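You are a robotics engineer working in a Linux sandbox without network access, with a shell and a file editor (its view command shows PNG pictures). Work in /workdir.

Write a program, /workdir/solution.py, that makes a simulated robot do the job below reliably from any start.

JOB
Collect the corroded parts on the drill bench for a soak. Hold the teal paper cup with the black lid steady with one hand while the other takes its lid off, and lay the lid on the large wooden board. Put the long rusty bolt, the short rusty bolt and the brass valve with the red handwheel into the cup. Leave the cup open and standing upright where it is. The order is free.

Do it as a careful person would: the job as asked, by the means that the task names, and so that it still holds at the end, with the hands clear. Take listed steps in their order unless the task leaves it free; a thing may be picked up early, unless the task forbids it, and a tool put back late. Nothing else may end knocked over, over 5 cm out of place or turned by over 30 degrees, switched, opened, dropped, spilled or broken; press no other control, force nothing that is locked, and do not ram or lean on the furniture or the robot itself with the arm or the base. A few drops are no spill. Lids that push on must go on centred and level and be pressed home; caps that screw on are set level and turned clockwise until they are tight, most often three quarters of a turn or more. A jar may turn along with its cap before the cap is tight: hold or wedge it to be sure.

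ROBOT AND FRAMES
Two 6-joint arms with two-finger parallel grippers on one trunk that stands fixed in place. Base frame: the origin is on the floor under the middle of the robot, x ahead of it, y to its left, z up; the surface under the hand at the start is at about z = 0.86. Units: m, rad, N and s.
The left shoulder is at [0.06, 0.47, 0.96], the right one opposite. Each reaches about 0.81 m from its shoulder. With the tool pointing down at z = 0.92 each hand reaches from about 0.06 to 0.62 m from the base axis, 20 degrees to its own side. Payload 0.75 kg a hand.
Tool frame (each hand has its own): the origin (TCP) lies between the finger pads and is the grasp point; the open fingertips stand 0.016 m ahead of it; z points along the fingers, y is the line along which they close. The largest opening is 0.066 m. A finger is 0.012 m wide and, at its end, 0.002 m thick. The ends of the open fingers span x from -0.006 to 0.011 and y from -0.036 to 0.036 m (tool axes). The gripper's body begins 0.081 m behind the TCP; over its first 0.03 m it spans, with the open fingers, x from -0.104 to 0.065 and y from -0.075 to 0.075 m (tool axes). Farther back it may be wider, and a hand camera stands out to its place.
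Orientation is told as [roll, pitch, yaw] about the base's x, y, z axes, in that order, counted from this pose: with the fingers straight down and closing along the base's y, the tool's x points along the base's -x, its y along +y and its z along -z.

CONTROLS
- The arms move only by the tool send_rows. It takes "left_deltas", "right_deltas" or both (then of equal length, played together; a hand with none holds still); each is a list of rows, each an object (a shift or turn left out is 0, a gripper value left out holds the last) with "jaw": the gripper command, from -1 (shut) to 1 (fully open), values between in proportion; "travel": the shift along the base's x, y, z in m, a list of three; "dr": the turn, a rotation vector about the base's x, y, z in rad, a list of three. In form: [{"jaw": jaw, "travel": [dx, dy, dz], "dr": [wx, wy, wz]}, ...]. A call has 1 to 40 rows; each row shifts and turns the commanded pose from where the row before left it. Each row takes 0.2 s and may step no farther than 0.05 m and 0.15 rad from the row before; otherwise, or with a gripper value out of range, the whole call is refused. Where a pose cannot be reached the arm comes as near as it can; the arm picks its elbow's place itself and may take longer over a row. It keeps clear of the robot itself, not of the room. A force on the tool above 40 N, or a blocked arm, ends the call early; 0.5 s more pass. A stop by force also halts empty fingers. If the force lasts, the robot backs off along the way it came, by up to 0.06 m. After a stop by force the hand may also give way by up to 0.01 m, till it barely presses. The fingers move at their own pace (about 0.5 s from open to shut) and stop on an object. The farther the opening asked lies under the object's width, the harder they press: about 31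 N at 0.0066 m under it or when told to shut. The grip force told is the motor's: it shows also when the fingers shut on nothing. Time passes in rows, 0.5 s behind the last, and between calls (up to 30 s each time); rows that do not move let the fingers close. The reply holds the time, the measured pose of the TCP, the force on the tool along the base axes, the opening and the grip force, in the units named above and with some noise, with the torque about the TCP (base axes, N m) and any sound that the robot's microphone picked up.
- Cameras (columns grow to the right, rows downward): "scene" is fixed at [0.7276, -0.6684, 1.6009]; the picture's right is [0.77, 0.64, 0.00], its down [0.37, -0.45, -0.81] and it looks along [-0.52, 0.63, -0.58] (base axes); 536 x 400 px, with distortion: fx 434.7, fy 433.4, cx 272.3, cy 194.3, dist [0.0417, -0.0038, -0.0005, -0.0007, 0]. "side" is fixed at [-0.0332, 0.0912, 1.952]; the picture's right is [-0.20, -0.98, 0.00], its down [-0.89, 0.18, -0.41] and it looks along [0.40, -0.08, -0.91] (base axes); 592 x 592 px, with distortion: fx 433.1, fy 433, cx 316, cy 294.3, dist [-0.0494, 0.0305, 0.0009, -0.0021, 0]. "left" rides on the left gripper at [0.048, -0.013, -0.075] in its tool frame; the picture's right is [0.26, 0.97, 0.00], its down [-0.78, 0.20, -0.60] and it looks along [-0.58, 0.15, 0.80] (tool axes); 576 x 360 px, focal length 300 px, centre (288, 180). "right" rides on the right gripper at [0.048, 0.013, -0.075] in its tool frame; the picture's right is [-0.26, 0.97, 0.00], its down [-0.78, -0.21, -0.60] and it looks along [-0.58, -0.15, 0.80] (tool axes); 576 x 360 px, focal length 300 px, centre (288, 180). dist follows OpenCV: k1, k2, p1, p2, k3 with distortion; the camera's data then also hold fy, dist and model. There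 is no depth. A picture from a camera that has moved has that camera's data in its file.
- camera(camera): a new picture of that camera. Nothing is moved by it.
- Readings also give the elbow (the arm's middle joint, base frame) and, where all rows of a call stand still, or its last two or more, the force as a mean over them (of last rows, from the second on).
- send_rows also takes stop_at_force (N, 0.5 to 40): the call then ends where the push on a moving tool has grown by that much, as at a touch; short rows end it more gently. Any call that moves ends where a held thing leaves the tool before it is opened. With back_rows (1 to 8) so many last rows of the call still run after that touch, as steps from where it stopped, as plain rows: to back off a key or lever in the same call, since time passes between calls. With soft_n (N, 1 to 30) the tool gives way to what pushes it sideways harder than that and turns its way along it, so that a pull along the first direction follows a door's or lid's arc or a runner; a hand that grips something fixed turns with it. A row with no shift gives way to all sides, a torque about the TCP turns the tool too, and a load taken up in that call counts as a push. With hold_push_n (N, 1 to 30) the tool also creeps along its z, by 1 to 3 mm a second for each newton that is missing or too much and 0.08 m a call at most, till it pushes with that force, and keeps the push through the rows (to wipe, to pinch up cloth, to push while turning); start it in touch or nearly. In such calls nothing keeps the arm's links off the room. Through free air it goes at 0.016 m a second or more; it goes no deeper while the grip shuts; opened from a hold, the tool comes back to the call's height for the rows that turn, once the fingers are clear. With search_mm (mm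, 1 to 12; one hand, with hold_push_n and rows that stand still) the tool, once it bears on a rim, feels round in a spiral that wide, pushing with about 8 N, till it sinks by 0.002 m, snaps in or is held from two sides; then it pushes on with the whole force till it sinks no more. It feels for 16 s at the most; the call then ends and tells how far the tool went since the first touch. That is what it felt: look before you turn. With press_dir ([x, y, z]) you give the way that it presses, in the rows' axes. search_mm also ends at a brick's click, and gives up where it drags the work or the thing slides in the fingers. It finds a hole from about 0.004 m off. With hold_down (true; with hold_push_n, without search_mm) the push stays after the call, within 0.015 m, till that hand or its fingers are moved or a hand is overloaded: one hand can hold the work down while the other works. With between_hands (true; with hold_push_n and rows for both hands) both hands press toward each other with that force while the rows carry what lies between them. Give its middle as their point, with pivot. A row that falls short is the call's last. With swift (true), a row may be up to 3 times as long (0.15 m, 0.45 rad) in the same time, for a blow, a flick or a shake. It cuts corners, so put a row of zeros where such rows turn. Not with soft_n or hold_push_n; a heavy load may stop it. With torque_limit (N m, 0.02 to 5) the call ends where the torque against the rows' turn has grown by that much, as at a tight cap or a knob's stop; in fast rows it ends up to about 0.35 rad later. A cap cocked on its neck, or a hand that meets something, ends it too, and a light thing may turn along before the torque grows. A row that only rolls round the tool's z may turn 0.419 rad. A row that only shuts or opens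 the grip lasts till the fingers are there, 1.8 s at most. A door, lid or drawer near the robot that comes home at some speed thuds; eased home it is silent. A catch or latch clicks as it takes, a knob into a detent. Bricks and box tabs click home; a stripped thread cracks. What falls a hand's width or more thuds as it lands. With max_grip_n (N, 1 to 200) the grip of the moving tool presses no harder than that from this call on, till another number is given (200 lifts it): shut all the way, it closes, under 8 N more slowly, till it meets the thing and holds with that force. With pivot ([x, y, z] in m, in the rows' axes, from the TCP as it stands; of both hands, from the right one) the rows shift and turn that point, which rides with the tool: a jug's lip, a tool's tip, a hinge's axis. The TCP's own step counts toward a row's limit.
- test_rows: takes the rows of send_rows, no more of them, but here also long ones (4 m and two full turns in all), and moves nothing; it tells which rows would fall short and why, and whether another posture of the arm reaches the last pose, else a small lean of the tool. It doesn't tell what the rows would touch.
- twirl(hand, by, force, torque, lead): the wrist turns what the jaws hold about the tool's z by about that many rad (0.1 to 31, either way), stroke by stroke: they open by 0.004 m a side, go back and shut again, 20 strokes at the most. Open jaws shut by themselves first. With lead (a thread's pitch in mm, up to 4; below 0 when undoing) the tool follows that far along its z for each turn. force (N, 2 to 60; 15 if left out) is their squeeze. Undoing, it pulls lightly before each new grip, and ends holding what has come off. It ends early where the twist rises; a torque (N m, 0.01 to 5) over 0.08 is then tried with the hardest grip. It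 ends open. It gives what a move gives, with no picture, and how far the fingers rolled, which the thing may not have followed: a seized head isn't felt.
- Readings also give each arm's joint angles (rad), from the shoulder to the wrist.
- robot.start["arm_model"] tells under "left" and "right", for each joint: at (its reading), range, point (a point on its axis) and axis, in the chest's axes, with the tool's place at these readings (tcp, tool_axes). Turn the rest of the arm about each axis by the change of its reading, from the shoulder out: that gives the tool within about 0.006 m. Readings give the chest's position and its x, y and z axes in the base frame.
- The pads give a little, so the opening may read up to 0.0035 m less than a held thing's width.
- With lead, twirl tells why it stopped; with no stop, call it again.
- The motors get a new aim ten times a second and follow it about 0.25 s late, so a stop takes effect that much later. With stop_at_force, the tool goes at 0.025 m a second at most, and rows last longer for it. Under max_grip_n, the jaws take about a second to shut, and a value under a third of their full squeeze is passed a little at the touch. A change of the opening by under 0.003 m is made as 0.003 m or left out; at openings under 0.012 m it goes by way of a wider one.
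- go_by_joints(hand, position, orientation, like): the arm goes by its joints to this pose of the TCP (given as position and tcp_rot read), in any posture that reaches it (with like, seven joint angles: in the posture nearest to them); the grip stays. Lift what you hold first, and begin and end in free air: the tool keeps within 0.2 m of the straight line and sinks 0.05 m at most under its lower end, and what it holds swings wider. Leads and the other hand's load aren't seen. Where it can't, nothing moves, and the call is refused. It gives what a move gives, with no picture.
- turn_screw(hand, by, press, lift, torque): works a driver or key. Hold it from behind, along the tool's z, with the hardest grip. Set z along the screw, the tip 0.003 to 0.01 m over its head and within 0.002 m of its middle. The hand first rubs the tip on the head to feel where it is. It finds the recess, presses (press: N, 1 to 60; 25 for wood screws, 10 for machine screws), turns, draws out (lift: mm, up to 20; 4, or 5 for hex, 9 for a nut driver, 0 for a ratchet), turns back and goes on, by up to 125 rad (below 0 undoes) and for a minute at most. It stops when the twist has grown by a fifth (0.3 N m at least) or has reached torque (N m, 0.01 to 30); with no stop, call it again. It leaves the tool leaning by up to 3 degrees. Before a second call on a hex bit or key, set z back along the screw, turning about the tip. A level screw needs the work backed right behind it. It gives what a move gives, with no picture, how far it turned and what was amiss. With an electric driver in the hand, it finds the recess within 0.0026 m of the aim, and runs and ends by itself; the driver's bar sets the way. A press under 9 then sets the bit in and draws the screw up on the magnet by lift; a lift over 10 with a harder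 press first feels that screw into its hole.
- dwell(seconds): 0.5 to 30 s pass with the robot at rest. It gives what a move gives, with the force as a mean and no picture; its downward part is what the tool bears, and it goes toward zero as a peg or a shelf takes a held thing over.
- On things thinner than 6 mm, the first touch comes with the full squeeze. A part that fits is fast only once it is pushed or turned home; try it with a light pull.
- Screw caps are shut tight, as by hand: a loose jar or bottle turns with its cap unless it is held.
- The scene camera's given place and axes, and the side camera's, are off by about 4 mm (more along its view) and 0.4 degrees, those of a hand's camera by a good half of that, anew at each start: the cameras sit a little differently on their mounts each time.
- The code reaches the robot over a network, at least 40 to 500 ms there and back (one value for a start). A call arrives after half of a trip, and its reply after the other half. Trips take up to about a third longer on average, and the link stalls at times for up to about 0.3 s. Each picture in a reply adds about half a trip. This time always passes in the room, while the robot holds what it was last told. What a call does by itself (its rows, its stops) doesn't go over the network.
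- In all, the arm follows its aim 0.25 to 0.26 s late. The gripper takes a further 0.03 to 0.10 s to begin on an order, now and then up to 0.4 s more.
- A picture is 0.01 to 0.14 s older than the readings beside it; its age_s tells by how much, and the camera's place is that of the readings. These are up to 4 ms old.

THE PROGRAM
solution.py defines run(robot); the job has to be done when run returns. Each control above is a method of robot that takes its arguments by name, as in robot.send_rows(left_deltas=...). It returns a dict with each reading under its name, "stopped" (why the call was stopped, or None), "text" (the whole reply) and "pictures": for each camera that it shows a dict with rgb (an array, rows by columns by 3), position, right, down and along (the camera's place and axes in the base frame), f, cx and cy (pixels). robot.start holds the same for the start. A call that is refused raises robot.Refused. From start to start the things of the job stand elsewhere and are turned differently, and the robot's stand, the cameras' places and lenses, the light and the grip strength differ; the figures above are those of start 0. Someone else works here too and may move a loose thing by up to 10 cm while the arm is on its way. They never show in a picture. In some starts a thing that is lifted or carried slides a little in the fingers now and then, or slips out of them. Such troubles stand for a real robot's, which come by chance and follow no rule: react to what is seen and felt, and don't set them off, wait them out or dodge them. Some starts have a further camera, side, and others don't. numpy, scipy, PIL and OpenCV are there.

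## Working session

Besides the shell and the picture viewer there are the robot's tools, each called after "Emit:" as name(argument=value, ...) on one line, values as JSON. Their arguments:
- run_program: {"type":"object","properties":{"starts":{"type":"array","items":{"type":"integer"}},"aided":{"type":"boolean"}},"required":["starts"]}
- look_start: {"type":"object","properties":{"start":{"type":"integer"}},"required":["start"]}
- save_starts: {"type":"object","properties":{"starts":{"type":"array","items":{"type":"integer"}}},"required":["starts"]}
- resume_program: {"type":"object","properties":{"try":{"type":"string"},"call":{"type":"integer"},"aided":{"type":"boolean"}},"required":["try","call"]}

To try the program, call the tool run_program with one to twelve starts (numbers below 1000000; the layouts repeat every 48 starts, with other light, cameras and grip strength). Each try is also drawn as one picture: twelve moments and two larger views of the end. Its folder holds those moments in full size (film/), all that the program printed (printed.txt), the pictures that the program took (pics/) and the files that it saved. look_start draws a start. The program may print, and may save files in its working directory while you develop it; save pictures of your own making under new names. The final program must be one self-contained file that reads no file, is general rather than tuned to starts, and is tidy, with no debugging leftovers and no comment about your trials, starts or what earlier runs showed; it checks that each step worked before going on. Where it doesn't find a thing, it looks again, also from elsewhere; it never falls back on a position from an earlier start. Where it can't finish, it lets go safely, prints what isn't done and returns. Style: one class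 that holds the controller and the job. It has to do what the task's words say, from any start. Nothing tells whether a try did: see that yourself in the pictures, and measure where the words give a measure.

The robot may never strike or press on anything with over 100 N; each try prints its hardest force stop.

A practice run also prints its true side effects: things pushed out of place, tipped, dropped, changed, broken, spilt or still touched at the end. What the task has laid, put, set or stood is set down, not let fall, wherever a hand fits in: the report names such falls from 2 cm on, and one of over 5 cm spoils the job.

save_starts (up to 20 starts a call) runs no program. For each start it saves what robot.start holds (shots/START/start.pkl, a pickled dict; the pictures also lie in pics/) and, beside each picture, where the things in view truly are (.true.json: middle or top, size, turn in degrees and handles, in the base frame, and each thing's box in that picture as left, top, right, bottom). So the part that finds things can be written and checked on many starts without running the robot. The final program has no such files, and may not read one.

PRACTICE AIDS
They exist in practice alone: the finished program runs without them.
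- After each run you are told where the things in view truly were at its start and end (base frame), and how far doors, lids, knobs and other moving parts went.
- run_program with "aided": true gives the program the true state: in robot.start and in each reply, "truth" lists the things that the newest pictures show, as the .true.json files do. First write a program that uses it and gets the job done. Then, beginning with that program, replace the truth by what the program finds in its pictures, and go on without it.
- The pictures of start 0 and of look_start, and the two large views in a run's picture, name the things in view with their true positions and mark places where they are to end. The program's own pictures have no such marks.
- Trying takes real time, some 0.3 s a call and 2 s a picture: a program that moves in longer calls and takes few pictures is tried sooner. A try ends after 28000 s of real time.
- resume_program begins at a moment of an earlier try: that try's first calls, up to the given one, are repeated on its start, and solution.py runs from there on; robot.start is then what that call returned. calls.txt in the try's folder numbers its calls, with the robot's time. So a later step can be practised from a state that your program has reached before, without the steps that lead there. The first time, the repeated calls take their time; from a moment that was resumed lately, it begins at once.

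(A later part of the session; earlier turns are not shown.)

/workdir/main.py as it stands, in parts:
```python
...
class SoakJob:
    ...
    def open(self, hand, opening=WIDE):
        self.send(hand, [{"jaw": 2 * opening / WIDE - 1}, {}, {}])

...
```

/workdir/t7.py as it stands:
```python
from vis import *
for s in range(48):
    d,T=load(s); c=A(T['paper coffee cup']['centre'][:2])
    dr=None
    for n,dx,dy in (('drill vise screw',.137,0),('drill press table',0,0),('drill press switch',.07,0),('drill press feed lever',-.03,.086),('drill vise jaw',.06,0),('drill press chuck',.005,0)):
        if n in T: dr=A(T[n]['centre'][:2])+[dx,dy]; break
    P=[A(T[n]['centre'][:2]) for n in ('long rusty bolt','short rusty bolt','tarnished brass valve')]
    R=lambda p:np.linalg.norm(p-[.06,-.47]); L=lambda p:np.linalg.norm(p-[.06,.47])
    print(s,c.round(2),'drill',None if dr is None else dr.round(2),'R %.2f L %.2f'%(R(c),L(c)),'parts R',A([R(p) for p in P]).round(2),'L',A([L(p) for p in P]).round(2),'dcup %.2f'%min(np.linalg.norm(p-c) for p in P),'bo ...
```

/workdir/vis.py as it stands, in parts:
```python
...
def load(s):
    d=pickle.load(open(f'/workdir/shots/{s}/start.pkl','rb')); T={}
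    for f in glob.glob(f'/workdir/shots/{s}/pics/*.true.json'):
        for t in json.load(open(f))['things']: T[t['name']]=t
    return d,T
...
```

```bash
cd /workdir; cat src/b_vision.py
```

```text
# ------------------------------------------------------------------------------------ pictures

def make_view(picture):
    left, _, right = np.linalg.svd(np.array([picture["right"], picture["down"], picture["along"]], float).T)
    rgb = np.asarray(picture["rgb"], np.float32)
    lens = [[picture["f"], 0, picture["cx"] - 0.5], [0, picture.get("fy", picture["f"]), picture["cy"] - 0.5], [0, 0, 1]]
    return SimpleNamespace(rgb=rgb, place=np.array(picture["position"], float), axes=left @ right,
                           lens=np.array(lens, float), dist=np.array(picture.get("dist", np.zeros(5)), float),
                           hidden=np.zeros(rgb.shape[:2], np.uint8), hand=None, read_q=None)


def project(view, points):
    local = (points - view.place) @ view.axes
    x, y = np.moveaxis(local[..., :2] / np.maximum(local[..., 2:], 1e-3), -1, 0)
    k1, k2, p1, p2, k3 = view.dist
    r = np.minimum(x * x + y * y, 2.0)
    gain = 1 + r * (k1 + r * (k2 + r * k3))
    bent = np.stack([x * gain + 2 * p1 * x * y + p2 * (r + 2 * x * x),
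                     y * gain + 2 * p2 * x * y + p1 * (r + 2 * y * y)], -1)
    return np.clip(bent * np.diag(view.lens)[:2] + view.lens[:2, 2], -5000, 5000)


def rays(view, pixels):
    flat = cv2.undistortPoints(np.array(pixels, float).reshape(-1, 1, 2), view.lens, view.dist)[:, 0]
    return unit(np.c_[flat, np.ones(len(flat))] @ view.axes.T)


def at_height(view, pixels, height):
    """Where the rays of these pixels meet a level plane."""
    along = rays(view, pixels)
    return view.place + along * (height - view.place[2]) / along[:, 2:]


def sample(image, pixels, outside=0.0):
    return map_coordinates(image, [pixels[..., 1], pixels[..., 0]], order=1, cval=outside, output=np.float32)


def paint_hull(mask, pixels):
    cv2.fillConvexPoly(mask, cv2.convexHull(np.round(pixels).astype(np.int32).reshape(-1, 2)), 1)
    return mask


def paint_arm(view, balls):
    """Marks what an arm hides in a view."""
    balls = balls[(balls[:, :3] - view.place) @ view.axes[:, 2] > 0.03]
    sizes = (balls[:, 3] + 0.018) * view.lens[0, 0] / ((balls[:, :3] - view.place) @ view.axes[:, 2])
    for middle, size in zip(project(view, balls[:, :3]), sizes):
        cv2.circle(view.hidden, (int(middle[0]), int(middle[1])), int(size), 1, -1)


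def grown(mask, pixels):
    return cv2.dilate(mask.astype(np.uint8), np.ones((2 * pixels + 1,) * 2, np.uint8)) > 0


def finger_edge_shifts(view):
    """How far each end of the four finger edges lies from its nominal place (px; nan if unclear)."""
    brightness = view.rgb.max(2)[:, ::-SIDE[view.hand]] + 25
    along, across = np.linspace(0, 1, 30), np.arange(-22, 22.1, 0.25)
    shifts = np.full((len(FINGER_EDGES), 2), np.nan)
    for i, (first, last, side) in enumerate(FINGER_EDGES):
        line = np.linspace(first[:2], last[:2], len(along))
        outward = side * unit(line[-1] - line[0]) @ [[0, 1], [-1, 0]]
        profile = sample(brightness, line[:, None] + across[:, None] * outward, 255)
        rise = profile[:, 8:] / profile[:, :-8]
        clear = rise.max(1) > 1.65
        if clear.sum() < 20:
            continue
        near = np.abs(np.arange(len(across) - 1) - rise.argmax(1)[:, None] - 4) < 12
        weight = np.maximum(np.diff(profile), 0) ** 2 * near + 1e-9
        found = weight @ (across[:-1] + 0.125) / weight.sum(1)
        fit = np.polyfit(along[clear], found[clear], 1)
        if np.std((found - np.polyval(fit, along))[clear]) < 0.4:
            shifts[i] = np.polyval(fit, [0, 1])
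    return shifts.ravel()


def finger_edge_slopes(hand, focal=300.0):
    """How those shifts follow the camera's shift and turn on its mount."""
    rows = []
    for first, last, side in FINGER_EDGES:
        outward = side * unit(np.subtract(last, first)[:2]) @ [[0, 1], [-1, 0]]
        for column, row, y in (first, last):
            ray = np.array([(column - 287.5) / focal, (row - 179.5) / focal, 1])
            depth = (y - CAMERA_PLACE[1]) / (CAMERA_AXES @ ray)[1]
            mirror = [-SIDE[hand], 1, 1]
            by_shift = -focal / depth * np.append(outward, -outward @ ray[:2]) * mirror
            rows.append(np.r_[by_shift, np.cross(ray * depth * mirror, by_shift)])
    return np.array(rows)


def bench_colours(view):
    """The colours of the well lit, unclipped parts of the bench top in a view."""
    pixels = project(view, BENCH_GRID)
    colours = np.stack([sample(channel, pixels) for channel in cv2.split(view.rgb)], -1)
    colours = colours[(sample(view.hidden, pixels, 1) < 0.5) & (colours[:, 0] > 1.02 * colours[:, 2] + 5)]
    if not len(colours):
        return colours
    return colours[(colours[:, 1] > 0.65 * np.percentile(colours[:, 1], 85)) & (colours.max(1) < 250)]


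def balance(view, bench):
    """Adds lightness, redness and blueness to a view, as log ratios to the bench's colour."""
    red, green, blue = cv2.split(np.log(cv2.GaussianBlur(view.rgb, (0, 0), 0.7) / np.float32(bench) + 0.02))
    view.light, view.red, view.blue = green, red - green, blue - green
    view.teal = (view.red < -0.26) & (view.blue < -0.5 * view.red + 0.03) & (view.blue > -0.2)


def cup_guesses(view):
    """Upright cups that would explain the teal patches on the bench, the largest first."""
    _, _, stats, middles = cv2.connectedComponentsWithStats(view.teal.astype(np.uint8))
    guesses = []
    for i in 1 + np.argsort(-stats[1:, 4]):
        x, y, z = at_height(view, middles[i], CUP_FOOT + 0.07)[0]
        area = stats[i, 4] * (norm([x, y, z] - view.place) / view.lens[0, 0]) ** 2
        if 0.15 < x < 0.8 and abs(y) < 0.7 and 0.0006 < area < 0.03 and stats[i, 4] > 60:
            guesses.append(np.array([x, y, CUP_FOOT, 0, 0]))
    return guesses[:3]


def cup_outline(view, cup, count=40):
    """The teal wall's outline in a view: its pixels and their outward normals."""
    eye = (view.place - cup[:3]) @ cup_axes(cup)
    facing = heading_of(eye)
    half = np.arccos(min((CUP_RADIUS + CUP_FLARE * eye[2]) / norm(eye[:2]), 0.999))
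    share, ones = (np.arange(count) + 0.5) / count, np.ones(count)
    angle = facing + half * np.r_[-ones, 0.9 * (2 * share - 1), ones, 0.85 * (1 - 2 * share)]
    height = CUP_WALL * np.r_[0.94 * share[::-1], 0 * ones, 0.94 * share, ones]
    pixels = project(view, on_cup(cup, angle, height))
    along = np.gradient(pixels.reshape(4, count, 2), axis=1).reshape(-1, 2)
    return pixels, unit(along) @ [[0, 1], [-1, 0]]


def teal_border(view, near):
    """The border of the teal patches in a region, as far as nothing in front of them cuts it."""
    _, labels = cv2.connectedComponents(view.teal.astype(np.uint8))
    counts = np.bincount(labels[near & view.teal], minlength=2)
    if counts.max() < 40:
        return np.zeros((0, 2))
    patch = np.isin(labels, np.flatnonzero(counts > 0.08 * counts.max())).astype(np.uint8)
    border = np.vstack(cv2.findContours(patch, cv2.RETR_EXTERNAL, cv2.CHAIN_APPROX_NONE)[0])[:, 0]
    unsure = np.pad(view.hidden[3:-3, 3:-3], 3, constant_values=1) > 0
    dented = ~grown(paint_hull(np.zeros_like(patch), border) == 0, 2)
    green, mask = view.rgb[..., 1], patch.astype(np.float32)
    outer = cv2.blur(green * (1 - mask), (5, 5)) / (cv2.blur(1 - mask, (5, 5)) + 1e-6)
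    inner = cv2.blur(green * mask, (7, 7)) / (cv2.blur(mask, (7, 7)) + 1e-6)
    border = border[~(unsure | dented & (outer > 0.85 * inner))[border[:, 1], border[:, 0]]]
    return border[::1 + len(border) // 300].astype(float)


def fit_cup_outline(view, guess, doubt):
    """The cup whose outline fits the teal border, and the share of the border that it explains."""
    near = grown(paint_hull(np.zeros_like(view.hidden), cup_outline(view, guess)[0]), 15)
    border = teal_border(view, near)
    if len(border) < 30:
        return None, 0.0
    cup, stiffness = guess, np.diag(1 / np.square(doubt))
    for scale in np.geomspace(30, 0.8, 18):
        pixels, normals = cup_outline(view, cup)
        nearest = cKDTree(pixels).query(border)[1]
        miss = ((border - pixels[nearest]) * normals[nearest]).sum(1)
        jacobian = slope(lambda c: (cup_outline(view, c)[0] * normals).sum(1), cup)[nearest]
        weighted = jacobian.T * 0.1 / (scale + miss ** 2 / scale) ** 2
        cup = cup + np.linalg.solve(weighted @ jacobian + stiffness, weighted @ miss - stiffness @ (cup - guess))
    return cup, np.mean(np.abs(miss) < 1.5)


def white_dots(view):
    """The middles of the whole, elliptic white dots on teal ground."""
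    teal = view.teal
    count, labels, stats, _ = cv2.connectedComponentsWithStats((~teal).astype(np.uint8), connectivity=4)
    dots = []
    for i in range(1, count):
        x, y, width, height, area = stats[i]
        if not 12 <= area <= 1500 or min(x, y, teal.shape[1] - x - width, teal.shape[0] - y - height) < 4:
            continue
        window = np.s_[y - 3:y + height + 3, x - 3:x + width + 3]
        blob, red = labels[window] == i, view.rgb[window][..., 0]
        dark, bright = np.median(red[grown(blob, 3) & teal[window]]), np.percentile(red[blob], 80)
        if bright < 1.3 * dark + 5:
            continue
        m = cv2.moments(np.clip(2 * (red - dark) / (bright - dark) - 0.5, 0, 1) * grown(blob, 1))
        if m["m00"] > 5 and m["m00"] ** 2 > 0.9 * 4 * np.pi * np.sqrt(max(m["mu20"] * m["mu02"] - m["mu11"] ** 2, 0)):
            dots.append((x - 3 + m["m10"] / m["m00"], y - 3 + m["m01"] / m["m00"]))
    return np.array(dots).reshape(-1, 2)


def fit_cup_dots(view, cup):
    """The cup's pose and its covariance from the printed dots, starting from a near pose."""
    dots = white_dots(view)
    if len(dots) < 6:
        return None
    for _ in range(2):
        eye, along = (view.place - cup[:3]) @ cup_axes(cup), rays(view, dots) @ cup_axes(cup)
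        radius = CUP_RADIUS + CUP_FLARE * eye[2]
        a = norm(along[:, :2]) ** 2 - (CUP_FLARE * along[:, 2]) ** 2
        b = along[:, :2] @ eye[:2] - CUP_FLARE * along[:, 2] * radius
        c = eye[:2] @ eye[:2] - radius ** 2
        hits = eye + along * ((-b - np.sqrt(np.maximum(b * b - a * c, 0))) / a)[:, None]
        row = np.abs(hits[:, 2:] - DOT_ROWS).argmin(1)
        angle, stagger = heading_of(hits.T), row % 2 * DOT_STEP / 2
        sure = np.abs(hits[:, 2] - DOT_ROWS[row]) < 0.005
        phase = np.angle(np.exp(12j * (angle - stagger))[sure].sum()) / 12
        printed = stagger + np.round((angle - stagger - phase) / DOT_STEP) * DOT_STEP
        sure &= np.abs(angle - printed - phase) < 0.08
        if sure.sum() < 6:
            return None

        def misses(x, start=cup):
            pixels = project(view, on_cup(x[:5], printed[sure] + x[5], DOT_ROWS[row[sure]]))
            return np.r_[(pixels - dots[sure]).ravel(), (x[:5] - start) * [10, 10, 10, 3, 3]]

        fit = least_squares(misses, np.r_[cup, phase], x_scale=[1e-3] * 3 + [1e-2] * 3, loss="cauchy", f_scale=0.4)
        cup = fit.x[:5]
    if np.sum(norm(fit.fun[:-5].reshape(-1, 2)) < 0.8) < max(6, 0.6 * sure.sum()):
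        return None
    return cup, 0.09 * np.linalg.inv(fit.jac.T @ fit.jac + 1e-6 * np.eye(6))[:5, :5]
```

```bash
cd /workdir; cat src/d_controller.py
```

```text
class SoakJob:
    """The controller of both arms, and the job."""

    def __init__(self, robot):
        self.robot = robot
        self.reading = robot.start
        self.cameras = [name for name in robot.start["pictures"] if name not in SIDE]
        self.state = np.zeros(29)
        self.doubt = np.diag(np.square(2 * ARM_DOUBT + [0.03, 0.03, 0.0005, 0.001, 0.001]))
        self.aim = {hand: self.read_joints(hand) for hand in SIDE}
        self.load = {hand: None for hand in SIDE}
        self.colours = {}
        self.views = []
        self.drill = None
        self.clutter = np.array([[0.2, -1, TABLE, 1, 1, TABLE + 0.06]])
        self.parts = {}
        self.cup_height = CUP_RIM + LID_HEIGHT

    # ---------------------------------------------------------------------------- the estimate

    @property
    def cup(self):
        return self.state[CUP_STATE].copy()

    def errors(self, hand):
        return self.state[ARM_STATE[hand]]

    def read_joints(self, hand, place=None):
        """The joint readings, steadied by the more exact reading of the TCP's place."""
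        q = np.delete(self.reading[f"{hand}_joint angles"], 2) * joint_signs(hand)
        jacobian = slope(lambda angles: forward(hand, angles)[0], q)
        miss = self.reading[f"{hand}_position"] - forward(hand, q)[0]
        return q + jacobian.T @ np.linalg.solve(jacobian @ jacobian.T + 0.01 * np.eye(3), miss)

    def joints(self, hand):
        return self.read_joints(hand) + self.errors(hand)[:6]

    def pose(self, hand):
        return forward(hand, self.joints(hand))[:2]

    def opening(self, hand):
        return self.reading[f"{hand}_opening"]

    def balls(self, hand):
        return arm_balls(hand, self.joints(hand), self.opening(hand), self.load[hand])

    def learn(self, expected, measured, noise, gate=30.0):
        """An iterated Kalman update; a measurement that contradicts the estimate is turned down."""
        state = self.state
        for _ in range(3):
            jacobian = slope(expected, state)
            miss = measured - expected(state) + jacobian @ (state - self.state)
            weight = np.linalg.inv(jacobian @ self.doubt @ jacobian.T + noise)
            gain = self.doubt @ jacobian.T @ weight
            state = self.state + gain @ miss
        if miss @ weight @ miss > gate:
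            return False
        self.state, self.doubt = state, self.doubt - gain @ jacobian @ self.doubt
        self.doubt = (self.doubt + self.doubt.T) / 2
        return True

    def doubt_cup(self, shift=0.1, lean=0.0):
        self.doubt[CUP_STATE, CUP_STATE] += np.diag(np.square([shift, shift, 0.03 * lean, lean, lean]))

    # --------------------------------------------------------------------------------- looking

    def look(self, camera, picture=None):
        view = make_view(picture or self.call("camera", camera=camera)["pictures"][camera])
        if camera in SIDE:
            seat, seat_axes = camera_mount(camera)
            axes, q = view.axes @ seat_axes.T, self.read_joints(camera)
            exact = [p for p in inverse(camera, view.place - axes @ seat, axes) if np.abs(p - q).max() < 0.02]
            view.hand, view.read_q, view.opening = camera, exact[0] if exact else q, self.opening(camera)
            self.place_view(view)
            place, axes = self.pose(camera)
            for side in (1, -1):
                paint_hull(view.hidden, project(view, place + finger_points(view.opening, side) @ axes.T))
        for hand in SIDE:
            if hand != camera:
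                paint_arm(view, self.balls(hand))
        view.hidden = grown(view.hidden, 5).astype(np.uint8)
        colours = bench_colours(view)
        if len(colours) > 400 or camera not in self.colours and len(colours) > 20:
            self.colours.setdefault(camera, []).append(np.median(colours, 0))
        balance(view, np.median(self.colours.get(camera, [BENCH_COLOUR]), 0))
        self.views.append(view)
        return view

    def place_view(self, view):
        if view.hand:
            view.place, view.axes = camera_pose(view.hand, view.read_q, self.errors(view.hand))

    def sight_cup(self, view):
        """Learns from a hand camera's view of the cup; tells whether it shows the cup at all."""
        def expected(state):
            place, axes = camera_pose(view.hand, view.read_q, state[ARM_STATE[view.hand]])
            change, cup = view.axes @ axes.T, state[CUP_STATE]
            axis = change @ cup_axes(cup)[:, 2]
            return np.r_[view.place + change @ (cup[:3] - place), axis[:2] / axis[2]]

        for guess in [self.cup] + cup_guesses(view):
            rough, _ = fit_cup_outline(view, guess, [0.03, 0.03, 0.03, 0.08, 0.08])
            fit = rough is not None and fit_cup_dots(view, rough)
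            if not fit:
                continue
            noise = fit[1] + np.diag(np.square([0.0006] * 3 + [0.002] * 2))
            for shift, lean in ((0, 0), (0.1, 0), (0, 0.1)):
                self.doubt_cup(shift, lean)
                if self.learn(expected, fit[0], noise):
                    view.cup_moved = shift + lean > 0
                    self.place_view(view)
                    return True
        return False

    def viewpoints(self, hand, target, headings, dips, rolls, distance):
        """Free arm postures whose camera sees the target between the fingers."""
        seat, seat_axes = camera_mount(hand)
        sight = unit(seat_axes @ [0.04 * -SIDE[hand], -0.12, 1])
        world, outward = self.world(hand), heading_of(target - SHOULDER[hand])
        found = []
        for heading, dip, roll in product(headings, dips, rolls):
            axes = tool_axes(outward + heading, dip, roll) @ about_y(np.arctan2(-sight[0], sight[2]))
            found += inverse(hand, target - axes @ (seat + distance * sight), axes)
        return [q for q in found if abs(q[4]) > 0.2 and self.clearance(hand, q, world) > 0.03]

    # ---------------------------------------------------------------------------- keeping clear

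    def world(self, hand, without=()):
        """What this hand has to keep clear of; 'without' names what it is meant to touch."""
        if self.drill is None:
            low, high = [0.54, self.cup[1] + 0.12, 0], [0.6, 1.0, 0]
        else:
            low = high = [*self.drill, 0]
        other = self.balls(OTHER[hand])
        other[:, 3] = np.maximum(other[:, 3], 0.01)
        parts = [part_balls(part) for name, part in self.parts.items() if name not in without]
        return SimpleNamespace(boxes=np.vstack([ROOM, DRILL + np.r_[low, high], self.clutter]),
                               balls=np.vstack([other] + parts), opening=self.opening(hand), load=self.load[hand],
                               cup=None if "cup" in without else self.cup, floor=0 if "bench" in without else TABLE)

    def clearance(self, hand, q, world):
        balls = arm_balls(hand, q, world.opening, world.load)
        gaps = [(balls[:, 2] - balls[:, 3]).min() - world.floor, gap_to_boxes(balls, world.boxes),
                gap_to_balls(balls, world.balls)]
        if world.cup is not None:
            gaps.append(gap_to_cup(balls, world.cup, self.cup_height))
        if gap_to_balls(balls[:-11], balls[-11:-5]) < 0 or gap_to_balls(balls[:-11], balls[-4:-2]) < 0:
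            gaps.append(-0.01)
        return min(gaps)

    def route(self, hand, goal):
        """Postures that lead to the goal by straight joint moves through free air, or None."""
        start, world = self.joints(hand), self.world(hand)
        ends = [(forward(hand, q)[0], self.clearance(hand, q, world)) for q in (start, goal)]
        known = {}

        def free(first, last):
            key = first.tobytes() + last.tobytes()
            if key not in known:
                known[key] = all(
                    self.clearance(hand, q, world) > min(0.03, *(
                        gap - 0.004 + 0.15 * norm(forward(hand, q)[0] - place) for place, gap in ends))
                    for q in np.linspace(first, last, 2 + int(norm((last - first) * JOINT_SWEEP) / 0.02)))
            return known[key]

        def near(q):
            lifts = [q + [swing, back, bend, 0, 0, 0] for swing, back, bend in
                     product((0, -0.3, 0.3), (-0.15, -0.35, -0.6), (-0.25, 0, 0.3))]
            return [q] + [p for p in lifts if np.all((p > JOINT_LOW) & (p < JOINT_HIGH))
                          and self.clearance(hand, p, world) > 0.03]

        if free(start, goal):
            return [goal]
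        routes = [[start, out, back, goal] for out, back in product(near(start), near(goal))]
        for way in sorted(routes, key=lambda way: norm(np.diff(way, axis=0) * JOINT_SWEEP).sum()):
            if free(way[0], way[1]) and free(way[2], way[3]) and free(way[1], way[2]):
                return [q for before, q in zip(way, way[1:]) if q is not before]
        return None

    def plan(self, hand, options, world, margin=0.008, keep=4):
        """The best options, each a cost and poses to pass on straight lines, that the arm can follow."""
        start, plans = self.joints(hand), []
        rated = [(option.cost + 0.3 * norm((q - start) * JOINT_SWEEP), q, option)
                 for option in options for q in inverse(hand, *option.poses[0])]
        for cost, first, option in sorted(rated, key=lambda entry: entry[0]):
            if len(plans) >= keep and cost > sorted(plan.cost for plan in plans)[keep - 1]:
                break
            path = [first]
            for pose in option.poses[1:]:
                line = straight(hand, path[-1], *pose)
                if line is None:
                    break
                path += line
            else:
                gap = min(self.clearance(hand, q, world) for q in path)
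                if gap > margin:
                    kink = min(abs(q[4]) for q in path)
                    cost += 20 * max(0.025 - gap, 0) + 2 * max(0.35 - kink, 0)
                    plans.append(SimpleNamespace(**{**vars(option), "cost": cost, "first": first}))
        return sorted(plans, key=lambda plan: plan.cost)[:keep]

    def begin(self, hand, plans):
        """Brings the arm to the first pose of the best plan that it can get to."""
        return next((plan for plan in plans if self.swing(hand, plan.first)), None)

    # ---------------------------------------------------------------------------------- moving

    def call(self, control, **arguments):
        reply = getattr(self.robot, control)(**arguments)
        self.reading = {**self.reading, **reply}
        return reply

    def lead(self, hand, lead, before, q):
        """The motors' lead on the joints that takes up their play for the step to q."""
        down, up = joint_play(hand, q)
        return np.where(q - before > 4e-4, np.maximum(lead, up), np.where(q - before < -4e-4, np.minimum(lead, down), lead))

    def swing(self, hand, goal):
        """Goes to a posture through free air; tells whether it got there."""
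        way = self.route(hand, goal)
        if way is None:
            return False
        for stop in way:
            start = self.joints(hand)
            legs = 1 + int(norm((stop - start) * JOINT_SWEEP) / 0.3)
            for q in np.linspace(start, stop, legs + 1)[1:]:
                down, up = joint_play(hand, q)
                aim = q - self.errors(hand)[:6] + self.lead(hand, (down + up) / 2, self.joints(hand), q)
                place, axes, _ = forward(hand, aim)
                try:
                    reply = self.call("go_by_joints", hand=hand, position=place.tolist(),
                                      orientation=Rotation.from_matrix(axes @ TOOL_DOWN).as_euler("xyz").tolist(),
                                      like=np.insert(aim * joint_signs(hand), 2, 0).tolist())
                except self.robot.Refused:
                    return False
                self.aim[hand] = self.read_joints(hand) if reply["stopped"] else aim
                if reply["stopped"]:
                    return False
        return np.abs(self.joints(hand) - goal).max() < 0.15

    def follow(self, hand, path, **options):
        """Moves along a joint path by rows; tells whether it ran to its end."""
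        before, offsets = self.joints(hand), self.errors(hand)[:6]
        down, up = joint_play(hand, before)
        aim, rows = self.aim[hand], []
        lead = np.clip(aim + offsets - before, 1.5 * down - 0.02, 1.5 * up + 0.02)
        for q in path:
            lead = self.lead(hand, lead, before, q)
            (start, start_axes, _), (place, axes, _) = forward(hand, aim), forward(hand, q - offsets + lead)
            twist = turn_between(start_axes, axes)
            count = 1 + int(max(norm(place - start) / 0.045, norm(twist) / 0.14))
            rows += count * [{"travel": ((place - start) / count).tolist(), "dr": (twist / count).tolist()}]
            before, aim = q, q - offsets + lead
        self.aim[hand] = aim
        return self.send(hand, rows + [{}], **options)

    def send(self, hand, rows, **options):
        for first in range(0, len(rows), 40):
            if self.call("send_rows", **{f"{hand}_deltas": rows[first:first + 40]}, **options)["stopped"]:
                self.aim[hand] = self.read_joints(hand)
                return False
        return True

    def glide(self, hand, place, axes=None, step=0.02, within=None):
        """Goes on a straight line to a pose, correcting till it is 'within' that of its place."""
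        axes = self.pose(hand)[1] if axes is None else axes
        for _ in range(4):
            path = straight(hand, self.joints(hand), place, axes, step)
            if path is None or not self.follow(hand, path):
                return False
            if within is None or norm(self.pose(hand)[0] - place) < within:
                break
        return True

    def shift(self, hand, by, step=0.02):
        return self.glide(hand, self.pose(hand)[0] + by, step=step)

    def open(self, hand, opening=WIDE):
        self.send(hand, [{"jaw": 2 * opening / WIDE - 1}, {}, {}])

    def close(self, hand, force=200):
        """Shuts the fingers with at most this force and tells the opening."""
        self.send(hand, [{"jaw": -1}] + 4 * [{}], max_grip_n=force)
        for _ in range(6):
            before = self.opening(hand)
            self.send(hand, [{}])
            if abs(self.opening(hand) - before) < 0.0004:
                break
        return self.opening(hand)

    # ----------------------------------------------------------------------------- calibration

    def find_cup(self, views):
        """Sets the cup roughly from any view that shows it."""
        fits = [fit_cup_outline(view, guess, [0.04, 0.04, 0.002, 0.005, 0.005]) + (view,)
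                for view in views for guess in cup_guesses(view)]
        fits = [(share + 0.3 * (view is views[0]), cup) for cup, share, view in fits if share > 0.15]
        if fits:
            self.state[CUP_STATE] = [*max(fits, key=lambda fit: fit[0])[1][:2], CUP_FOOT, 0, 0]
            self.doubt_cup()
        return bool(fits)

    def calibrate(self, hand):
        """Looks at the cup from the postures that tell most about the arm's joint offsets."""
        def worth(q):
            def expected(state):
                place, axes = camera_pose(hand, q - self.errors(hand)[:6], state[ARM_STATE[hand]])
                cup = state[CUP_STATE]
                return np.r_[(cup[:3] - place) @ axes / 0.001, cup_axes(cup)[:, 2] @ axes / 0.003]
            jacobian = slope(expected, self.state)
            gain = np.linalg.slogdet(np.eye(6) + jacobian @ self.doubt @ jacobian.T)[1]
            return gain - 2.5 * norm((q - self.joints(hand)) * JOINT_SWEEP)

        sightings, been = 0, []
        for _ in range(10):
            options = self.viewpoints(hand, self.cup[:3] + 0.085 * UP, (-0.7, -0.35, 0, 0.35, 0.7),
                                      (0.25, 0.5, 0.75), (-1.5, -0.75, 0, 0.75, 1.5), 0.24)
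            options = [q for q in options if all(norm(q - p) > 0.7 for p in been)]
            for q in sorted(options, key=worth, reverse=True)[:8]:
                if self.swing(hand, q):
                    break
            been.append(self.joints(hand))
            sightings += self.sight_cup(self.look(hand))
            if sightings == 4:
                return True
        return False

    def calibrate_camera(self, hand):
        """Learns how the camera sits on its mount from where it sees the open fingers."""
        shifts = np.array([finger_edge_shifts(view) for view in self.views
                           if view.hand == hand and view.opening > WIDE - 0.001])
        for column, row in zip(shifts.T, finger_edge_slopes(hand)):
            seen = column[np.isfinite(column)]
            if len(seen) and np.sum(np.abs(seen - np.median(seen)) < 0.5) >= 2:
                self.learn(lambda state: row[None] @ state[ARM_STATE[hand]][6:], np.median(seen), np.eye(1), gate=16)
```

```bash
cd /workdir; cat src/e_job.py; cat devrun.py; cat solution.py; cat dv.py; cat lv.py
```

```text
    # --------------------------------------------------------------------------------- the cup

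    def cup_grip(self, heading, back=0.0, up=0.0):
        """The left hand's pose about the cup's foot, the only place narrow enough for the fingers."""
        place = np.r_[self.cup[:2], TABLE + 0.029 + up] - level(heading) * (0.013 + back)
        return place, tool_axes(heading, 0.5)

    def hold_cup(self):
        self.open("left")
        outward = heading_of(self.cup[:3] - SHOULDER["left"])
        options = [SimpleNamespace(heading=outward + by, cost=abs(by), poses=[
            self.cup_grip(outward + by, 0.09, 0.05), self.cup_grip(outward + by, 0.06, 0.004),
            self.cup_grip(outward + by)]) for by in np.arange(-0.9, 1.3, 0.1)]
        plan = self.begin("left", self.plan("left", options, self.world("left", ("cup", "bench"))))
        if plan is None or not self.sight_cup(self.look("left")):
            return False
        self.glide("left", *self.cup_grip(plan.heading, 0.06, 0.004), step=0.01, within=0.003)
        self.sight_cup(self.look("left"))
        self.glide("left", *self.cup_grip(plan.heading, 0.03), step=0.005, within=0.0012)
        self.glide("left", *self.cup_grip(plan.heading), step=0.004, within=0.002)
        return self.close("left", 10) > 0.045

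    # --------------------------------------------------------------------------------- the lid

    def lid_grip(self, grip, radius, up=0.0):
        """The right hand's pose whose lower fingertip, once shut on the lid, is at this radius."""
        cup = self.cup
        axes = cup_axes(cup) @ tool_axes(grip.heading, grip.dip, grip.roll)
        upward = axes[:, 1] * np.sign(axes[2, 1])
        return on_cup(cup, grip.heading + np.pi, CUP_RIM + up, radius) - TIP * axes[:, 2] + 0.008 * upward, axes

"""dev wrapper: builds the program from src/ and adds logging against the truth"""
import glob,pickle,time,traceback,sys
exec(compile(''.join(open(f).read() for f in sorted(glob.glob('/workdir/src/[a-y]_*.py'))),'/workdir/main.py','exec'))
open('/workdir/main.py','w').write(''.join(open(f).read() for f in sorted(glob.glob('/workdir/src/[a-z]_*.py'))))
np.set_printoptions(precision=4,suppress=True,linewidth=220)
A=np.array
SHORT={'paper coffee cup':'cup','cup lid':'lid','long rusty bolt':'long','short rusty bolt':'short','tarnished brass valve':'valve'}
def mm(v): return str((A(v)*1000).round(0).astype(int).tolist()).replace(' ','')
class Dev(SoakJob):
    def __init__(s,robot):
        s.truth={}; s.n=0; s.depth=0; s.keep=[]
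        if 'pictures' not in robot.start or 'scene' not in robot.start['pictures']: robot.start['pictures']={'scene':None,'side':None}
        s.take(robot.start); super().__init__(robot)
    def take(s,r):
        for t in r.get('truth',[]): s.truth[SHORT.get(t['name'],t['name'])]=t
    def p(s,*a):
        with open('log.txt','a') as f: print(f"{s.n:3d} {s.reading['time']:5.0f}"+' '*s.depth,*a,file=f)
    def tr(s,*names): return ' '.join(f"{n}{mm(s.truth[n]['centre'])}y{s.truth[n]['yaw']:.0f}t{s.truth[n]['tilt']}" for n in names or ('cup','lid') if n in s.truth)
    def show(s,h,tag=''):
        p,R=s.pose(h); s.p(tag,h[0],mm(p),'F',np.round(s.reading.get(h+'_mean force',s.reading[h+'_contact_force']),0),'op',s.opening(h),s.reading[h+'_grasp_force'],s.tr())
    def call(s,control,**k):
        try: r=super().call(control,**k)
        except s.robot.Refused as e: s.p('REFUSED',control,e); raise
        s.n+=1; s.take(r)
        extra=[l for l in r['text'].split('\n') if not l.startswith(('left_','right_','time','chest')) and 'joints allow' not in l and control!='camera']
        if extra or r['stopped']: s.p('NOTE',control,r['stopped'],extra)
        return r
    def look(s,camera,picture=None):
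        v=super().look(camera,picture); v.camera=camera; v.n=s.n; v.truth=dict(s.truth); return v
    def sight_cup(s,v):
        ok=super().sight_cup(v); s.p('sight',v.camera,ok,getattr(v,'cup_moved',''),mm(on_cup(s.cup,0,.0785,0)),np.degrees(s.cup[3:]).round(1),s.tr('cup')); return ok
    def cal(s):
        for h in SIDE:
            e=s.errors(h); sd=np.sqrt(np.diag(s.doubt))[ARM_STATE[h]]; s.p('cal',h,np.degrees(e[:6]).round(2),(e[6:9]*1000).round(1),'sd',np.degrees(sd[:6]).round(2),(sd[6:9]*1000).round(1))
    def dump(s,name='snap'):
        d={k:v for k,v in vars(s).items() if k not in('robot','views','keep')}; d['reading']={k:v for k,v in s.reading.items() if k!='pictures'}
        pickle.dump(d,open(name+'.pkl','wb')); s.p('SNAP',name,s.n)
    def restore(s,path):
        d=pickle.load(open(path,'rb')); d.pop('reading'); vars(s).update(d)
    def dump_views(s):
        pickle.dump([{k:(x.astype(np.uint8) if k=='rgb' else x) for k,x in vars(v).items() if k not in('light','red','blue','teal')} for v in s.views],open('views.pkl','wb'))
import sys; sys.path.insert(0,'/workdir')
from devrun import *
def run(robot):
    j=Dev(robot); j.restore('/workdir/runs/017_start2/snap.pkl'); h='right'
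    j.open(h,.04); out=heading_of(j.cup[:3]-SHOULDER[h]); first=True
    for dip,r in ((15,.045),(15,.043),(15,.041),(25,.044),(25,.042),(5,.043),(5,.041)):
        opts=[SimpleNamespace(heading=out+by,dip=np.radians(dip),roll=ro,cost=abs(by)) for by in np.arange(-.6,.61,.15) for ro in (np.pi/2,-np.pi/2)]
        for o in opts: o.poses=[j.lid_grip(o,.09,0),j.lid_grip(o,.04),j.lid_grip(o,.04,.05)]
        g=j.begin(h,j.plan(h,opts,j.world(h,('cup',))))
        j.doubt_cup(.003,.03); j.sight_cup(j.look(h))
        j.glide(h,*j.lid_grip(g,.055),step=.01,within=.0012)
        j.glide(h,*j.lid_grip(g,r),step=.004,within=.0008); j.show(h,f'dip {dip} r {r} roll {g.roll:.1f} by {g.heading-out:.2f} err {mm(j.pose(h)[0]-j.lid_grip(g,r)[0])}')
        j.close(h,6); j.look(h); j.show(h,'closed')
        j.open(h,.04); j.glide(h,*j.lid_grip(g,.09),step=.01)
    j.look('side');j.show(h)
import glob
exec(''.join(open(f).read() for f in sorted(glob.glob('/workdir/src/[a-c]_*.py'))))
import pickle,vis,lib,time,json
from mont import mont
np.set_printoptions(precision=4,suppress=True,linewidth=200)
A=np.array
def hide_own(v,c,q,op):
    p,R,_=forward(c,q)
    for sd in (1,-1): paint_hull(v.hidden,project(v,p+finger_points(op,sd)@R.T))
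    v.hidden=grown(v.hidden,6).astype(np.uint8)
def sview(d,c):
    v=make_view(d['pictures'][c])
    if c in SIDE: hide_own(v,c,lib.q6(c,d[c+'_joint angles']),.066); v.hand=c
    balance(v,np.median(bench_colours(v),0)); return v
"""lv.py RUN cam [cols] [scale] [indices]: montage of a run's pictures"""
import sys,glob,cv2,numpy as np,os
from mont import mont
run=sorted(glob.glob(f'runs/{sys.argv[1]}*'))[-1]
cams=sys.argv[2].split(',')
cols=int(sys.argv[3]) if len(sys.argv)>3 else 3
sc=float(sys.argv[4]) if len(sys.argv)>4 else 1
fs=[f for f in sorted(glob.glob(run+'/pics/*.png')) if any(f.endswith(c+'.png') for c in cams)]
if len(sys.argv)>5: fs=eval('fs'+sys.argv[5])
ims=[]
for f in fs:
    i=cv2.imread(f); i=(255*(i/255.)**float(os.environ.get('G',0.8))).astype(np.uint8)
    i=cv2.resize(i,None,fx=sc,fy=sc,interpolation=cv2.INTER_AREA if sc<1 else cv2.INTER_CUBIC)
    cv2.putText(i,os.path.basename(f)[:-4],(5,18),0,.6,(0,255,255),2); ims.append(i)
cv2.imwrite('view/c.png',mont(ims,cols))
```

View /workdir/start0/pics/000_scene.png

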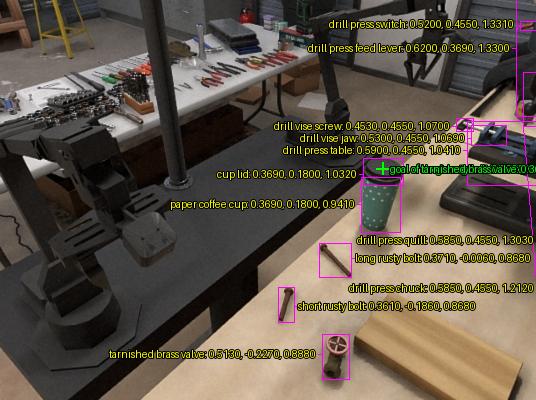

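```bash
cd /workdir; python t7.py; cat runs/018_start2/log.txt | cut -c1-250; python - <<'E'
import json
print(json.dumps(json.load(open('shots/2/pics/000_side.true.json')))[:2500]) if __import__('os').path.exists('shots/2/pics/000_side.true.json') else print(__import__('os').listdir('shots/2'),__import__('os').listdir('shots/2/pics'))
E
```

```text
0 [0.37 0.18] drill [0.59 0.46] R 0.72 L 0.42 parts R [0.56 0.41 0.51] L [0.57 0.72 0.83] dcup 0.19 board  [ 0.7 -0.7  1.6]
1 [0.3  0.21] drill None R 0.72 L 0.35 parts R [0.63 0.5  0.33] L [0.47 0.66 0.72] dcup 0.12 board  [ 0.8 -0.8  1.9]
2 [0.34 0.06] drill [0.59 0.36] R 0.60 L 0.50 parts R [0.43 0.55 0.47] L [0.66 0.66 0.8 ] dcup 0.16 board  [-0.4 -0.5  2.1]
3 [0.32 0.03] drill [0.54 0.46] R 0.57 L 0.51 parts R [0.45 0.43 0.25] L [0.72 0.82 0.92] dcup 0.21 board  [0.1 0.9 2. ]
4 [0.47 0.15] drill [0.59 0.46] R 0.74 L 0.52 parts R [0.52 0.42 0.32] L [0.61 0.68 0.83] dcup 0.23 board  [-0.3 -0.5  2.1]
5 [0.28 0.19] drill [0.54 0.5 ] R 0.70 L 0.36 parts R [0.6  0.45 0.44] L [0.51 0.61 0.73] dcup 0.15 board  [-0.1 -0.7  1.6]
6 [0.38 0.2 ] drill [0.59 0.56] R 0.74 L 0.42 parts R [0.61 0.45 0.57] L [0.56 0.81 0.82] dcup 0.17 board  [0.1 0.6 1.8]
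7 [0.45 0.09] drill [0.59 0.46] R 0.68 L 0.55 parts R [0.41 0.39 0.28] L [0.72 0.91 0.9 ] dcup 0.29 board  [0.3 0.7 1.8]
8 [0.33 0.15] drill [0.54 0.5 ] R 0.68 L 0.42 parts R [0.41 0.48 0.29] L [0.62 0.71 0.86] dcup 0.27 board  [0.1 0.5 1.9]
9 [0.33 0.15] drill [0.59 0.56] R 0.68 L 0.42 parts R [0.64 0.59 0.43] L [0.58 0.51 0.78] dcup 0.11 board  [ 0.7 -0.6  1.6]
10 [0.45 0.32] drill None R 0.88 L 0.42 parts R [0.65 0.6  0.49] L [0.46 0.68 0.79] dcup 0.24 board  [ 0.5 -0.8  1.7]
11 [0.39 0.17] drill None R 0.72 L 0.45 parts R [0.55 0.52 0.59] L [0.58 0.7  0.78] dcup 0.20 board  [ 0.6 -0.8  1.6]
12 [0.43 0.12] drill [0.54 0.5 ] R 0.70 L 0.51 parts R [0.42 0.49 0.29] L [0.63 0.68 0.85] dcup 0.24 board  [ 0.8 -0.6  2.1]
13 [0.46 0.1 ] drill [0.59 0.5 ] R 0.70 L 0.55 parts R [0.59 0.41 0.37] L [0.67 0.79 0.9 ] dcup 0.16 board  [ 0.6 -0.6  1.6]
14 [0.32 0.16] drill [0.54 0.7 ] R 0.69 L 0.40 parts R [0.53 0.41 0.4 ] L [0.66 0.65 0.81] dcup 0.27 board  [ 0.6 -0.6  1.8]
15 [0.4  0.13] drill [0.54 0.56] R 0.69 L 0.48 parts R [0.54 0.38 0.45] L [0.7  0.81 0.81] dcup 0.24 board  [ 0.7 -0.5  1.7]
16 [0.34 0.05] drill [0.59 0.46] R 0.59 L 0.50 parts R [0.49 0.48 0.37] L [0.73 0.97 0.92] dcup 0.23 board  [0.3 0.7 1.8]
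17 [0.52 0.32] drill [0.54 0.5 ] R 0.91 L 0.48 parts R [0.68 0.47 0.52] L [0.38 0.57 0.66] dcup 0.26 board  [ 0.5 -0.7  1.8]
18 [ 0.38 -0.  ] drill [0.59 0.5 ] R 0.57 L 0.57 parts R [0.42 0.38 0.39] L [0.71 0.89 1.02] dcup 0.17 board  [ 0.6 -0.5  1.9]
19 [0.33 0.04] drill [0.59 0.56] R 0.58 L 0.50 parts R [0.38 0.48 0.36] L [0.78 0.89 0.94] dcup 0.30 board  [0.2 0.6 1.9]
20 [0.47 0.2 ] drill [0.54 0.5 ] R 0.78 L 0.49 parts R [0.54 0.49 0.38] L [0.62 0.77 0.72] dcup 0.26 board  [-0.   0.5  1.8]
21 [0.46 0.12] drill [0.59 0.46] R 0.71 L 0.53 parts R [0.57 0.46 0.49] L [0.49 0.61 0.77] dcup 0.16 board  [0.4 0.5 1.9]
22 [0.38 0.16] drill [0.59 0.5 ] R 0.71 L 0.44 parts R [0.61 0.5  0.46] L [0.6  0.6  0.73] dcup 0.16 board  [ 0.8 -1.   1.7]
23 [0.44 0.08] drill [0.59 0.46] R 0.67 L 0.54 parts R [0.56 0.5  0.46] L [0.51 0.61 0.76] dcup 0.13 board  [ 0.6 -0.5  1.8]
24 [0.45 0.19] drill [0.54 0.4 ] R 0.76 L 0.48 parts R [0.53 0.54 0.44] L [0.52 0.63 0.74] dcup 0.24 board  [ 0.2 -0.6  1.8]
25 [0.43 0.09] drill [0.54 0.3 ] R 0.67 L 0.53 parts R [0.52 0.4  0.25] L [0.62 0.7  0.86] dcup 0.16 board  [-0.4 -0.4  1.6]
26 [0.41 0.31] drill [0.54 0.46] R 0.85 L 0.38 parts R [0.59 0.5  0.48] L [0.56 0.56 0.81] dcup 0.29 board  [ 0.7 -0.4  1.8]
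27 [0.45 0.09] drill [0.54 0.5 ] R 0.68 L 0.54 parts R [0.51 0.44 0.41] L [0.58 0.71 0.79] dcup 0.18 board  [-0.3 -0.4  1.6]
28 [0.48 0.12] drill [0.59 0.5 ] R 0.72 L 0.55 parts R [0.54 0.31 0.36] L [0.84 0.87 0.97] dcup 0.34 board  [ 0.4 -0.6  1.9]
29 [0.5  0.14] drill [0.54 0.5 ] R 0.75 L 0.55 parts R [0.53 0.51 0.43] L [0.52 0.67 0.75] dcup 0.24 board  [0.7 0.5 1.7]
30 [0.39 0.05] drill [0.54 0.46] R 0.61 L 0.53 parts R [0.45 0.31 0.25] L [0.66 0.75 0.87] dcup 0.18 board  [0.7 0.4 1.9]
31 [0.36 0.17] drill [0.59 0.46] R 0.71 L 0.43 parts R [0.64 0.39 0.52] L [0.63 0.71 0.84] dcup 0.21 board  [-0.4 -0.7  1.9]
32 [0.43 0.27] drill [0.54 0.5 ] R 0.83 L 0.42 parts R [0.68 0.6  0.42] L [0.39 0.46 0.7 ] dcup 0.17 board  [ 0.1 -0.7  1.7]
33 [0.47 0.12] drill [0.59 0.36] R 0.72 L 0.53 parts R [0.59 0.37 0.46] L [0.57 0.72 0.73] dcup 0.13 board  [ 0.7 -0.7  2.1]
34 [0.35 0.18] drill [0.54 0.5 ] R 0.71 L 0.41 parts R [0.52 0.38 0.35] L [0.62 0.7  0.79] dcup 0.24 board  [ 0.6 -0.6  1.7]
35 [0.39 0.12] drill [0.59 0.36] R 0.68 L 0.48 parts R [0.64 0.58 0.42] L [0.65 0.58 0.75] dcup 0.12 board  [-0.1 -0.5  1.7]
36 [0.44 0.17] drill None R 0.74 L 0.49 parts R [0.62 0.51 0.47] L [0.58 0.65 0.8 ] dcup 0.14 board  [ 0.6 -0.7  1.7]
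37 [0.43 0.38] drill [0.54 0.56] R 0.93 L 0.38 parts R [0.79 0.74 0.61] L [0.33 0.51 0.56] dcup 0.15 board  [ 0.1 -0.8  2.1]
38 [0.3  0.08] drill [0.54 0.5 ] R 0.60 L 0.45 parts R [0.46 0.47 0.57] L [0.59 0.71 0.84] dcup 0.16 board  [-0.1  0.6  1.6]
39 [0.44 0.35] drill [0.59 0.5 ] R 0.90 L 0.40 parts R [0.69 0.55 0.46] L [0.55 0.55 0.74] dcup 0.27 board  [ 0.8 -0.6  1.6]
40 [0.42 0.06] drill [0.59 0.5 ] R 0.64 L 0.54 parts R [0.5  0.5  0.34] L [0.67 0.82 0.82] dcup 0.17 board  [0.2 0.7 1.7]
41 [0.38 0.17] drill [0.54 0.3 ] R 0.71 L 0.44 parts R [0.58 0.43 0.37] L [0.72 0.65 0.87] dcup 0.29 board  [ 0.6 -0.6  1.8]
42 [0.36 0.13] drill [0.54 0.5 ] R 0.67 L 0.45 parts R [0.38 0.49 0.27] L [0.73 0.84 0.79] dcup 0.34 board  [0.7 0.5 1.8]
43 [0.39 0.1 ] drill [0.59 0.5 ] R 0.66 L 0.49 parts R [0.51 0.52 0.4 ] L [0.62 0.78 0.93] dcup 0.16 board  [ 0.6 -0.6  1.7]
44 [0.39 0.25] drill [0.54 0.4 ] R 0.79 L 0.40 parts R [0.66 0.51 0.4 ] L [0.45 0.65 0.79] dcup 0.13 board  [ 0.  -0.6  1.8]
45 [0.35 0.03] drill [0.54 0.5 ] R 0.58 L 0.53 parts R [0.4  0.24 0.42] L [0.67 0.85 0.83] dcup 0.19 board  [ 0.8 -0.2  1.9]
46 [0.38 0.19] drill [0.54 0.4 ] R 0.73 L 0.42 parts R [0.54 0.35 0.34] L [0.59 0.7  0.83] dcup 0.22 board  [ 0.7 -0.7  1.6]
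47 [0.32 0.22] drill [0.54 0.4 ] R 0.73 L 0.37 parts R [0.6  0.44 0.36] L [0.58 0.62 0.74] dcup 0.22 board  [-0.2  0.5  1.8]
 53    72 sight right True False [336,56,940] [0.4 0.5] cup[338,57,941]y3t0
 61    82 dip 15 r 0.045 roll 1.6 by 0.30 err [0,0,2] r [327,-1,1035] F [2. 2. 3.] op 0.04 0.1 cup[338,56,941]y3t0 lid[338,56,1032]y3t0
 64    87 closed r [328,0,1035] F [-3. -5.  1.] op 0.0 11.4 cup[339,58,942]y3t2 lid[340,60,1033]y3t2
 68    92 sight right True False [338,57,940] [1.4 1.8] cup[339,58,942]y3t2
 72    98 dip 15 r 0.043 roll 1.6 by 0.30 err [0,1,0] r [330,5,1034] F [-3. -4.  2.] op 0.04 0.1 cup[339,57,942]y3t2 lid[341,59,1033]y3t2
 75   105 closed r [331,6,1037] F [-2. -6.  2.] op 0.0228 4.5 cup[340,59,942]y3t3 lid[342,63,1033]y3t3
 79   110 sight right True False [338,57,940] [1.7 2.5] cup[340,59,942]y3t2
 84   117 dip 15 r 0.041 roll 1.6 by 0.30 err [0,0,0] r [331,8,1035] F [-2. -3.  4.] op 0.0399 0.6 cup[340,59,942]y3t3 lid[341,62,1033]y3t3
 89   126 closed r [336,8,1038] F [ -4. -10.   1.] op 0.0096 4.3 cup[344,61,943]y4t4 lid[347,67,1033]y5t4
 94   134 sight right True False [339,59,940] [1.7 3.3] cup[341,59,942]y3t3
100   143 dip 25 r 0.044 roll -1.6 by 0.30 err [0,1,0] r [332,11,1038] F [-1. -4.  4.] op 0.0396 0.2 cup[340,58,942]y3t3 lid[343,62,1033]y3t3
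103   150 closed r [336,11,1042] F [-0. -4.  4.] op 0.0199 4.4 cup[342,60,943]y3t4 lid[346,65,1033]y4t4
107   155 sight right True False [340,59,940] [2.1 3.2] cup[341,59,943]y3t3
112   162 dip 25 r 0.042 roll -1.6 by 0.30 err [0,0,0] r [334,12,1038] F [-3. -4.  2.] op 0.0398 0.0 cup[341,59,942]y3t3 lid[344,62,1033]y3t3
115   166 closed r [334,9,1043] F [ 3.  3. -0.] op 0.0179 7.3 cup[342,60,943]y3t4 lid[345,64,1033]y4t4
121   175 sight right True False [339,57,941] [2.2 2.7] cup[341,59,943]y3t3
128   185 dip 5 r 0.043 roll 1.6 by 0.00 err [-1,0,-1] r [314,9,1034] F [7. 6. 0.] op 0.0399 0.2 cup[340,58,943]y2t3 lid[344,62,1033]y3t3
129   189 NOTE send_rows None ['heard: pop']
131   190 closed r [315,8,1037] F [ 4.  7. -6.] op 0.0 9.5 cup[341,59,943]y2t4 lid[350,67,1031]y10t4
135   194 sight right True False [338,57,942] [2.4 2.9] cup[340,59,943]y2t4
141   202 dip 5 r 0.041 roll 1.6 by 0.00 err [0,-1,0] r [316,11,1035] F [ 4.  7. -6.] op 0.04 0.2 cup[340,59,943]y2t4 lid[350,67,1031]y10t3
144   207 closed r [317,11,1036] F [-4. -8.  3.] op 0.0 13.2 cup[341,60,943]y2t4 lid[351,70,1031]y10t4
147   211  r [292,-32,1035] F [-3. -6.  7.] op 0.04 0.0 cup[337,49,944]y-1t6 lid[342,46,1033]y6t6
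{"time_s": 0.0, "things": [{"name": "paper coffee cup", "centre": [0.338, 0.06, 0.941], "size": [0.09, 0.088, 0.162], "yaw": 4.0, "tilt": 0, "foot_top_z": [0.86, 1.022], "box": [282, 307, 308, 321]}, {"name": "long rusty bolt", "centre": [0.328, -0.134, 0.868], "size": [0.108, 0.022, 0.019], "yaw": 96.0, "tilt": 3, "foot_top_z": [0.856, 0.88], "box": [347, 288, 387, 307]}, {"name": "short rusty bolt", "centre": [0.433, -0.069, 0.868], "size": [0.078, 0.022, 0.019], "yaw": 150.0, "tilt": 4, "foot_top_z": [0.856, 0.88], "box": [328, 252, 342, 280]}, {"name": "tarnished brass valve", "centre": [0.464, -0.221, 0.888], "size": [0.07, 0.04, 0.056], "yaw": -88.0, "tilt": 0, "foot_top_z": [0.86, 0.916], "box": [373, 232, 400, 253]}, {"name": "drill vise screw", "centre": [0.453, 0.355, 1.07], "handles": [[0.45, 0.355, 1.07]], "moves": "turns", "axis": [1.0, 0.0, 0.0], "pivot": [0.47, 0.355, 1.07], "now": -0.0, "shut_open": [0.0, 2520.0], "box": [138, 259, 166, 275]}, {"name": "drill vise jaw", "centre": [0.53, 0.355, 1.069], "moves": "slides", "axis": [1.0, 0.0, 0.0], "now": -0.0, "shut_open": [0.0, 0.028], "box": [129, 226, 167, 259]}, {"name": "drill press switch", "centre": [0.52, 0.355, 1.331], "handles": [[0.514, 0.355, 1.328]], "moves": "turns", "axis": [0.0, 1.0, 0.0], "pivot": [0.535, 0.355, 1.338], "now": -0.0, "shut_open": [0.0, 50.0], "box": [84, 170, 100, 192]}, {"name": "drill press chuck", "centre": [0.585, 0.355, 1.212], "moves": "turns", "axis": [0.0, 0.0, -1.0], "pivot": [0.585, 0.355, 1.16], "now": 0.0, "shut_open": [0.0, 360.0], "box": [107, 175, 141, 208]}, {"name": "drill press table", "centre": [0.59, 0.355, 1.041], "moves": "slides", "axis": [0.0, 0.0, 1.0], "now": 0.06, "shut_open": [0.0, 0.08], "box": [110, 154, 192, 261]}, {"name": "drill press quill",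 "centre": [0.585, 0.355, 1.303], "moves": "slides", "axis": [0.0, 0.0, -1.0], "now": -0.0, "shut_open": [0.0, 0.07], "box": [106, 180, 121, 184]}, {"name": "pine block", "centre": [0.55, -0.37, 0.875], "size": [0.09, 0.06, 0.03], "yaw": 0.0, "tilt": 0, "foot_top_z": [0.86, 0.89], "box": [414, 188, 446, 225]}, {"name": "drill press feed lever", "centre": [0.62, 0.269, 1.33], "handles": [[0.517, 0.255, 1.417]], "moves": "turns", "axis": [0.0, -1.0, 0.0], "pivot": [0.62, 0.285, 1.33], "now": -0.0, "shut_open": [0.0, 160.0], "box": [116, 34, 180, 182]}, {"name": "cup lid", "centre": [0.338, 0.06, 1.032], "size": [0.092, 0.092, 0.016], "yaw": 4.0, "tilt": 0, "foot_top_z": [1.024, 1.04], "box": [
```

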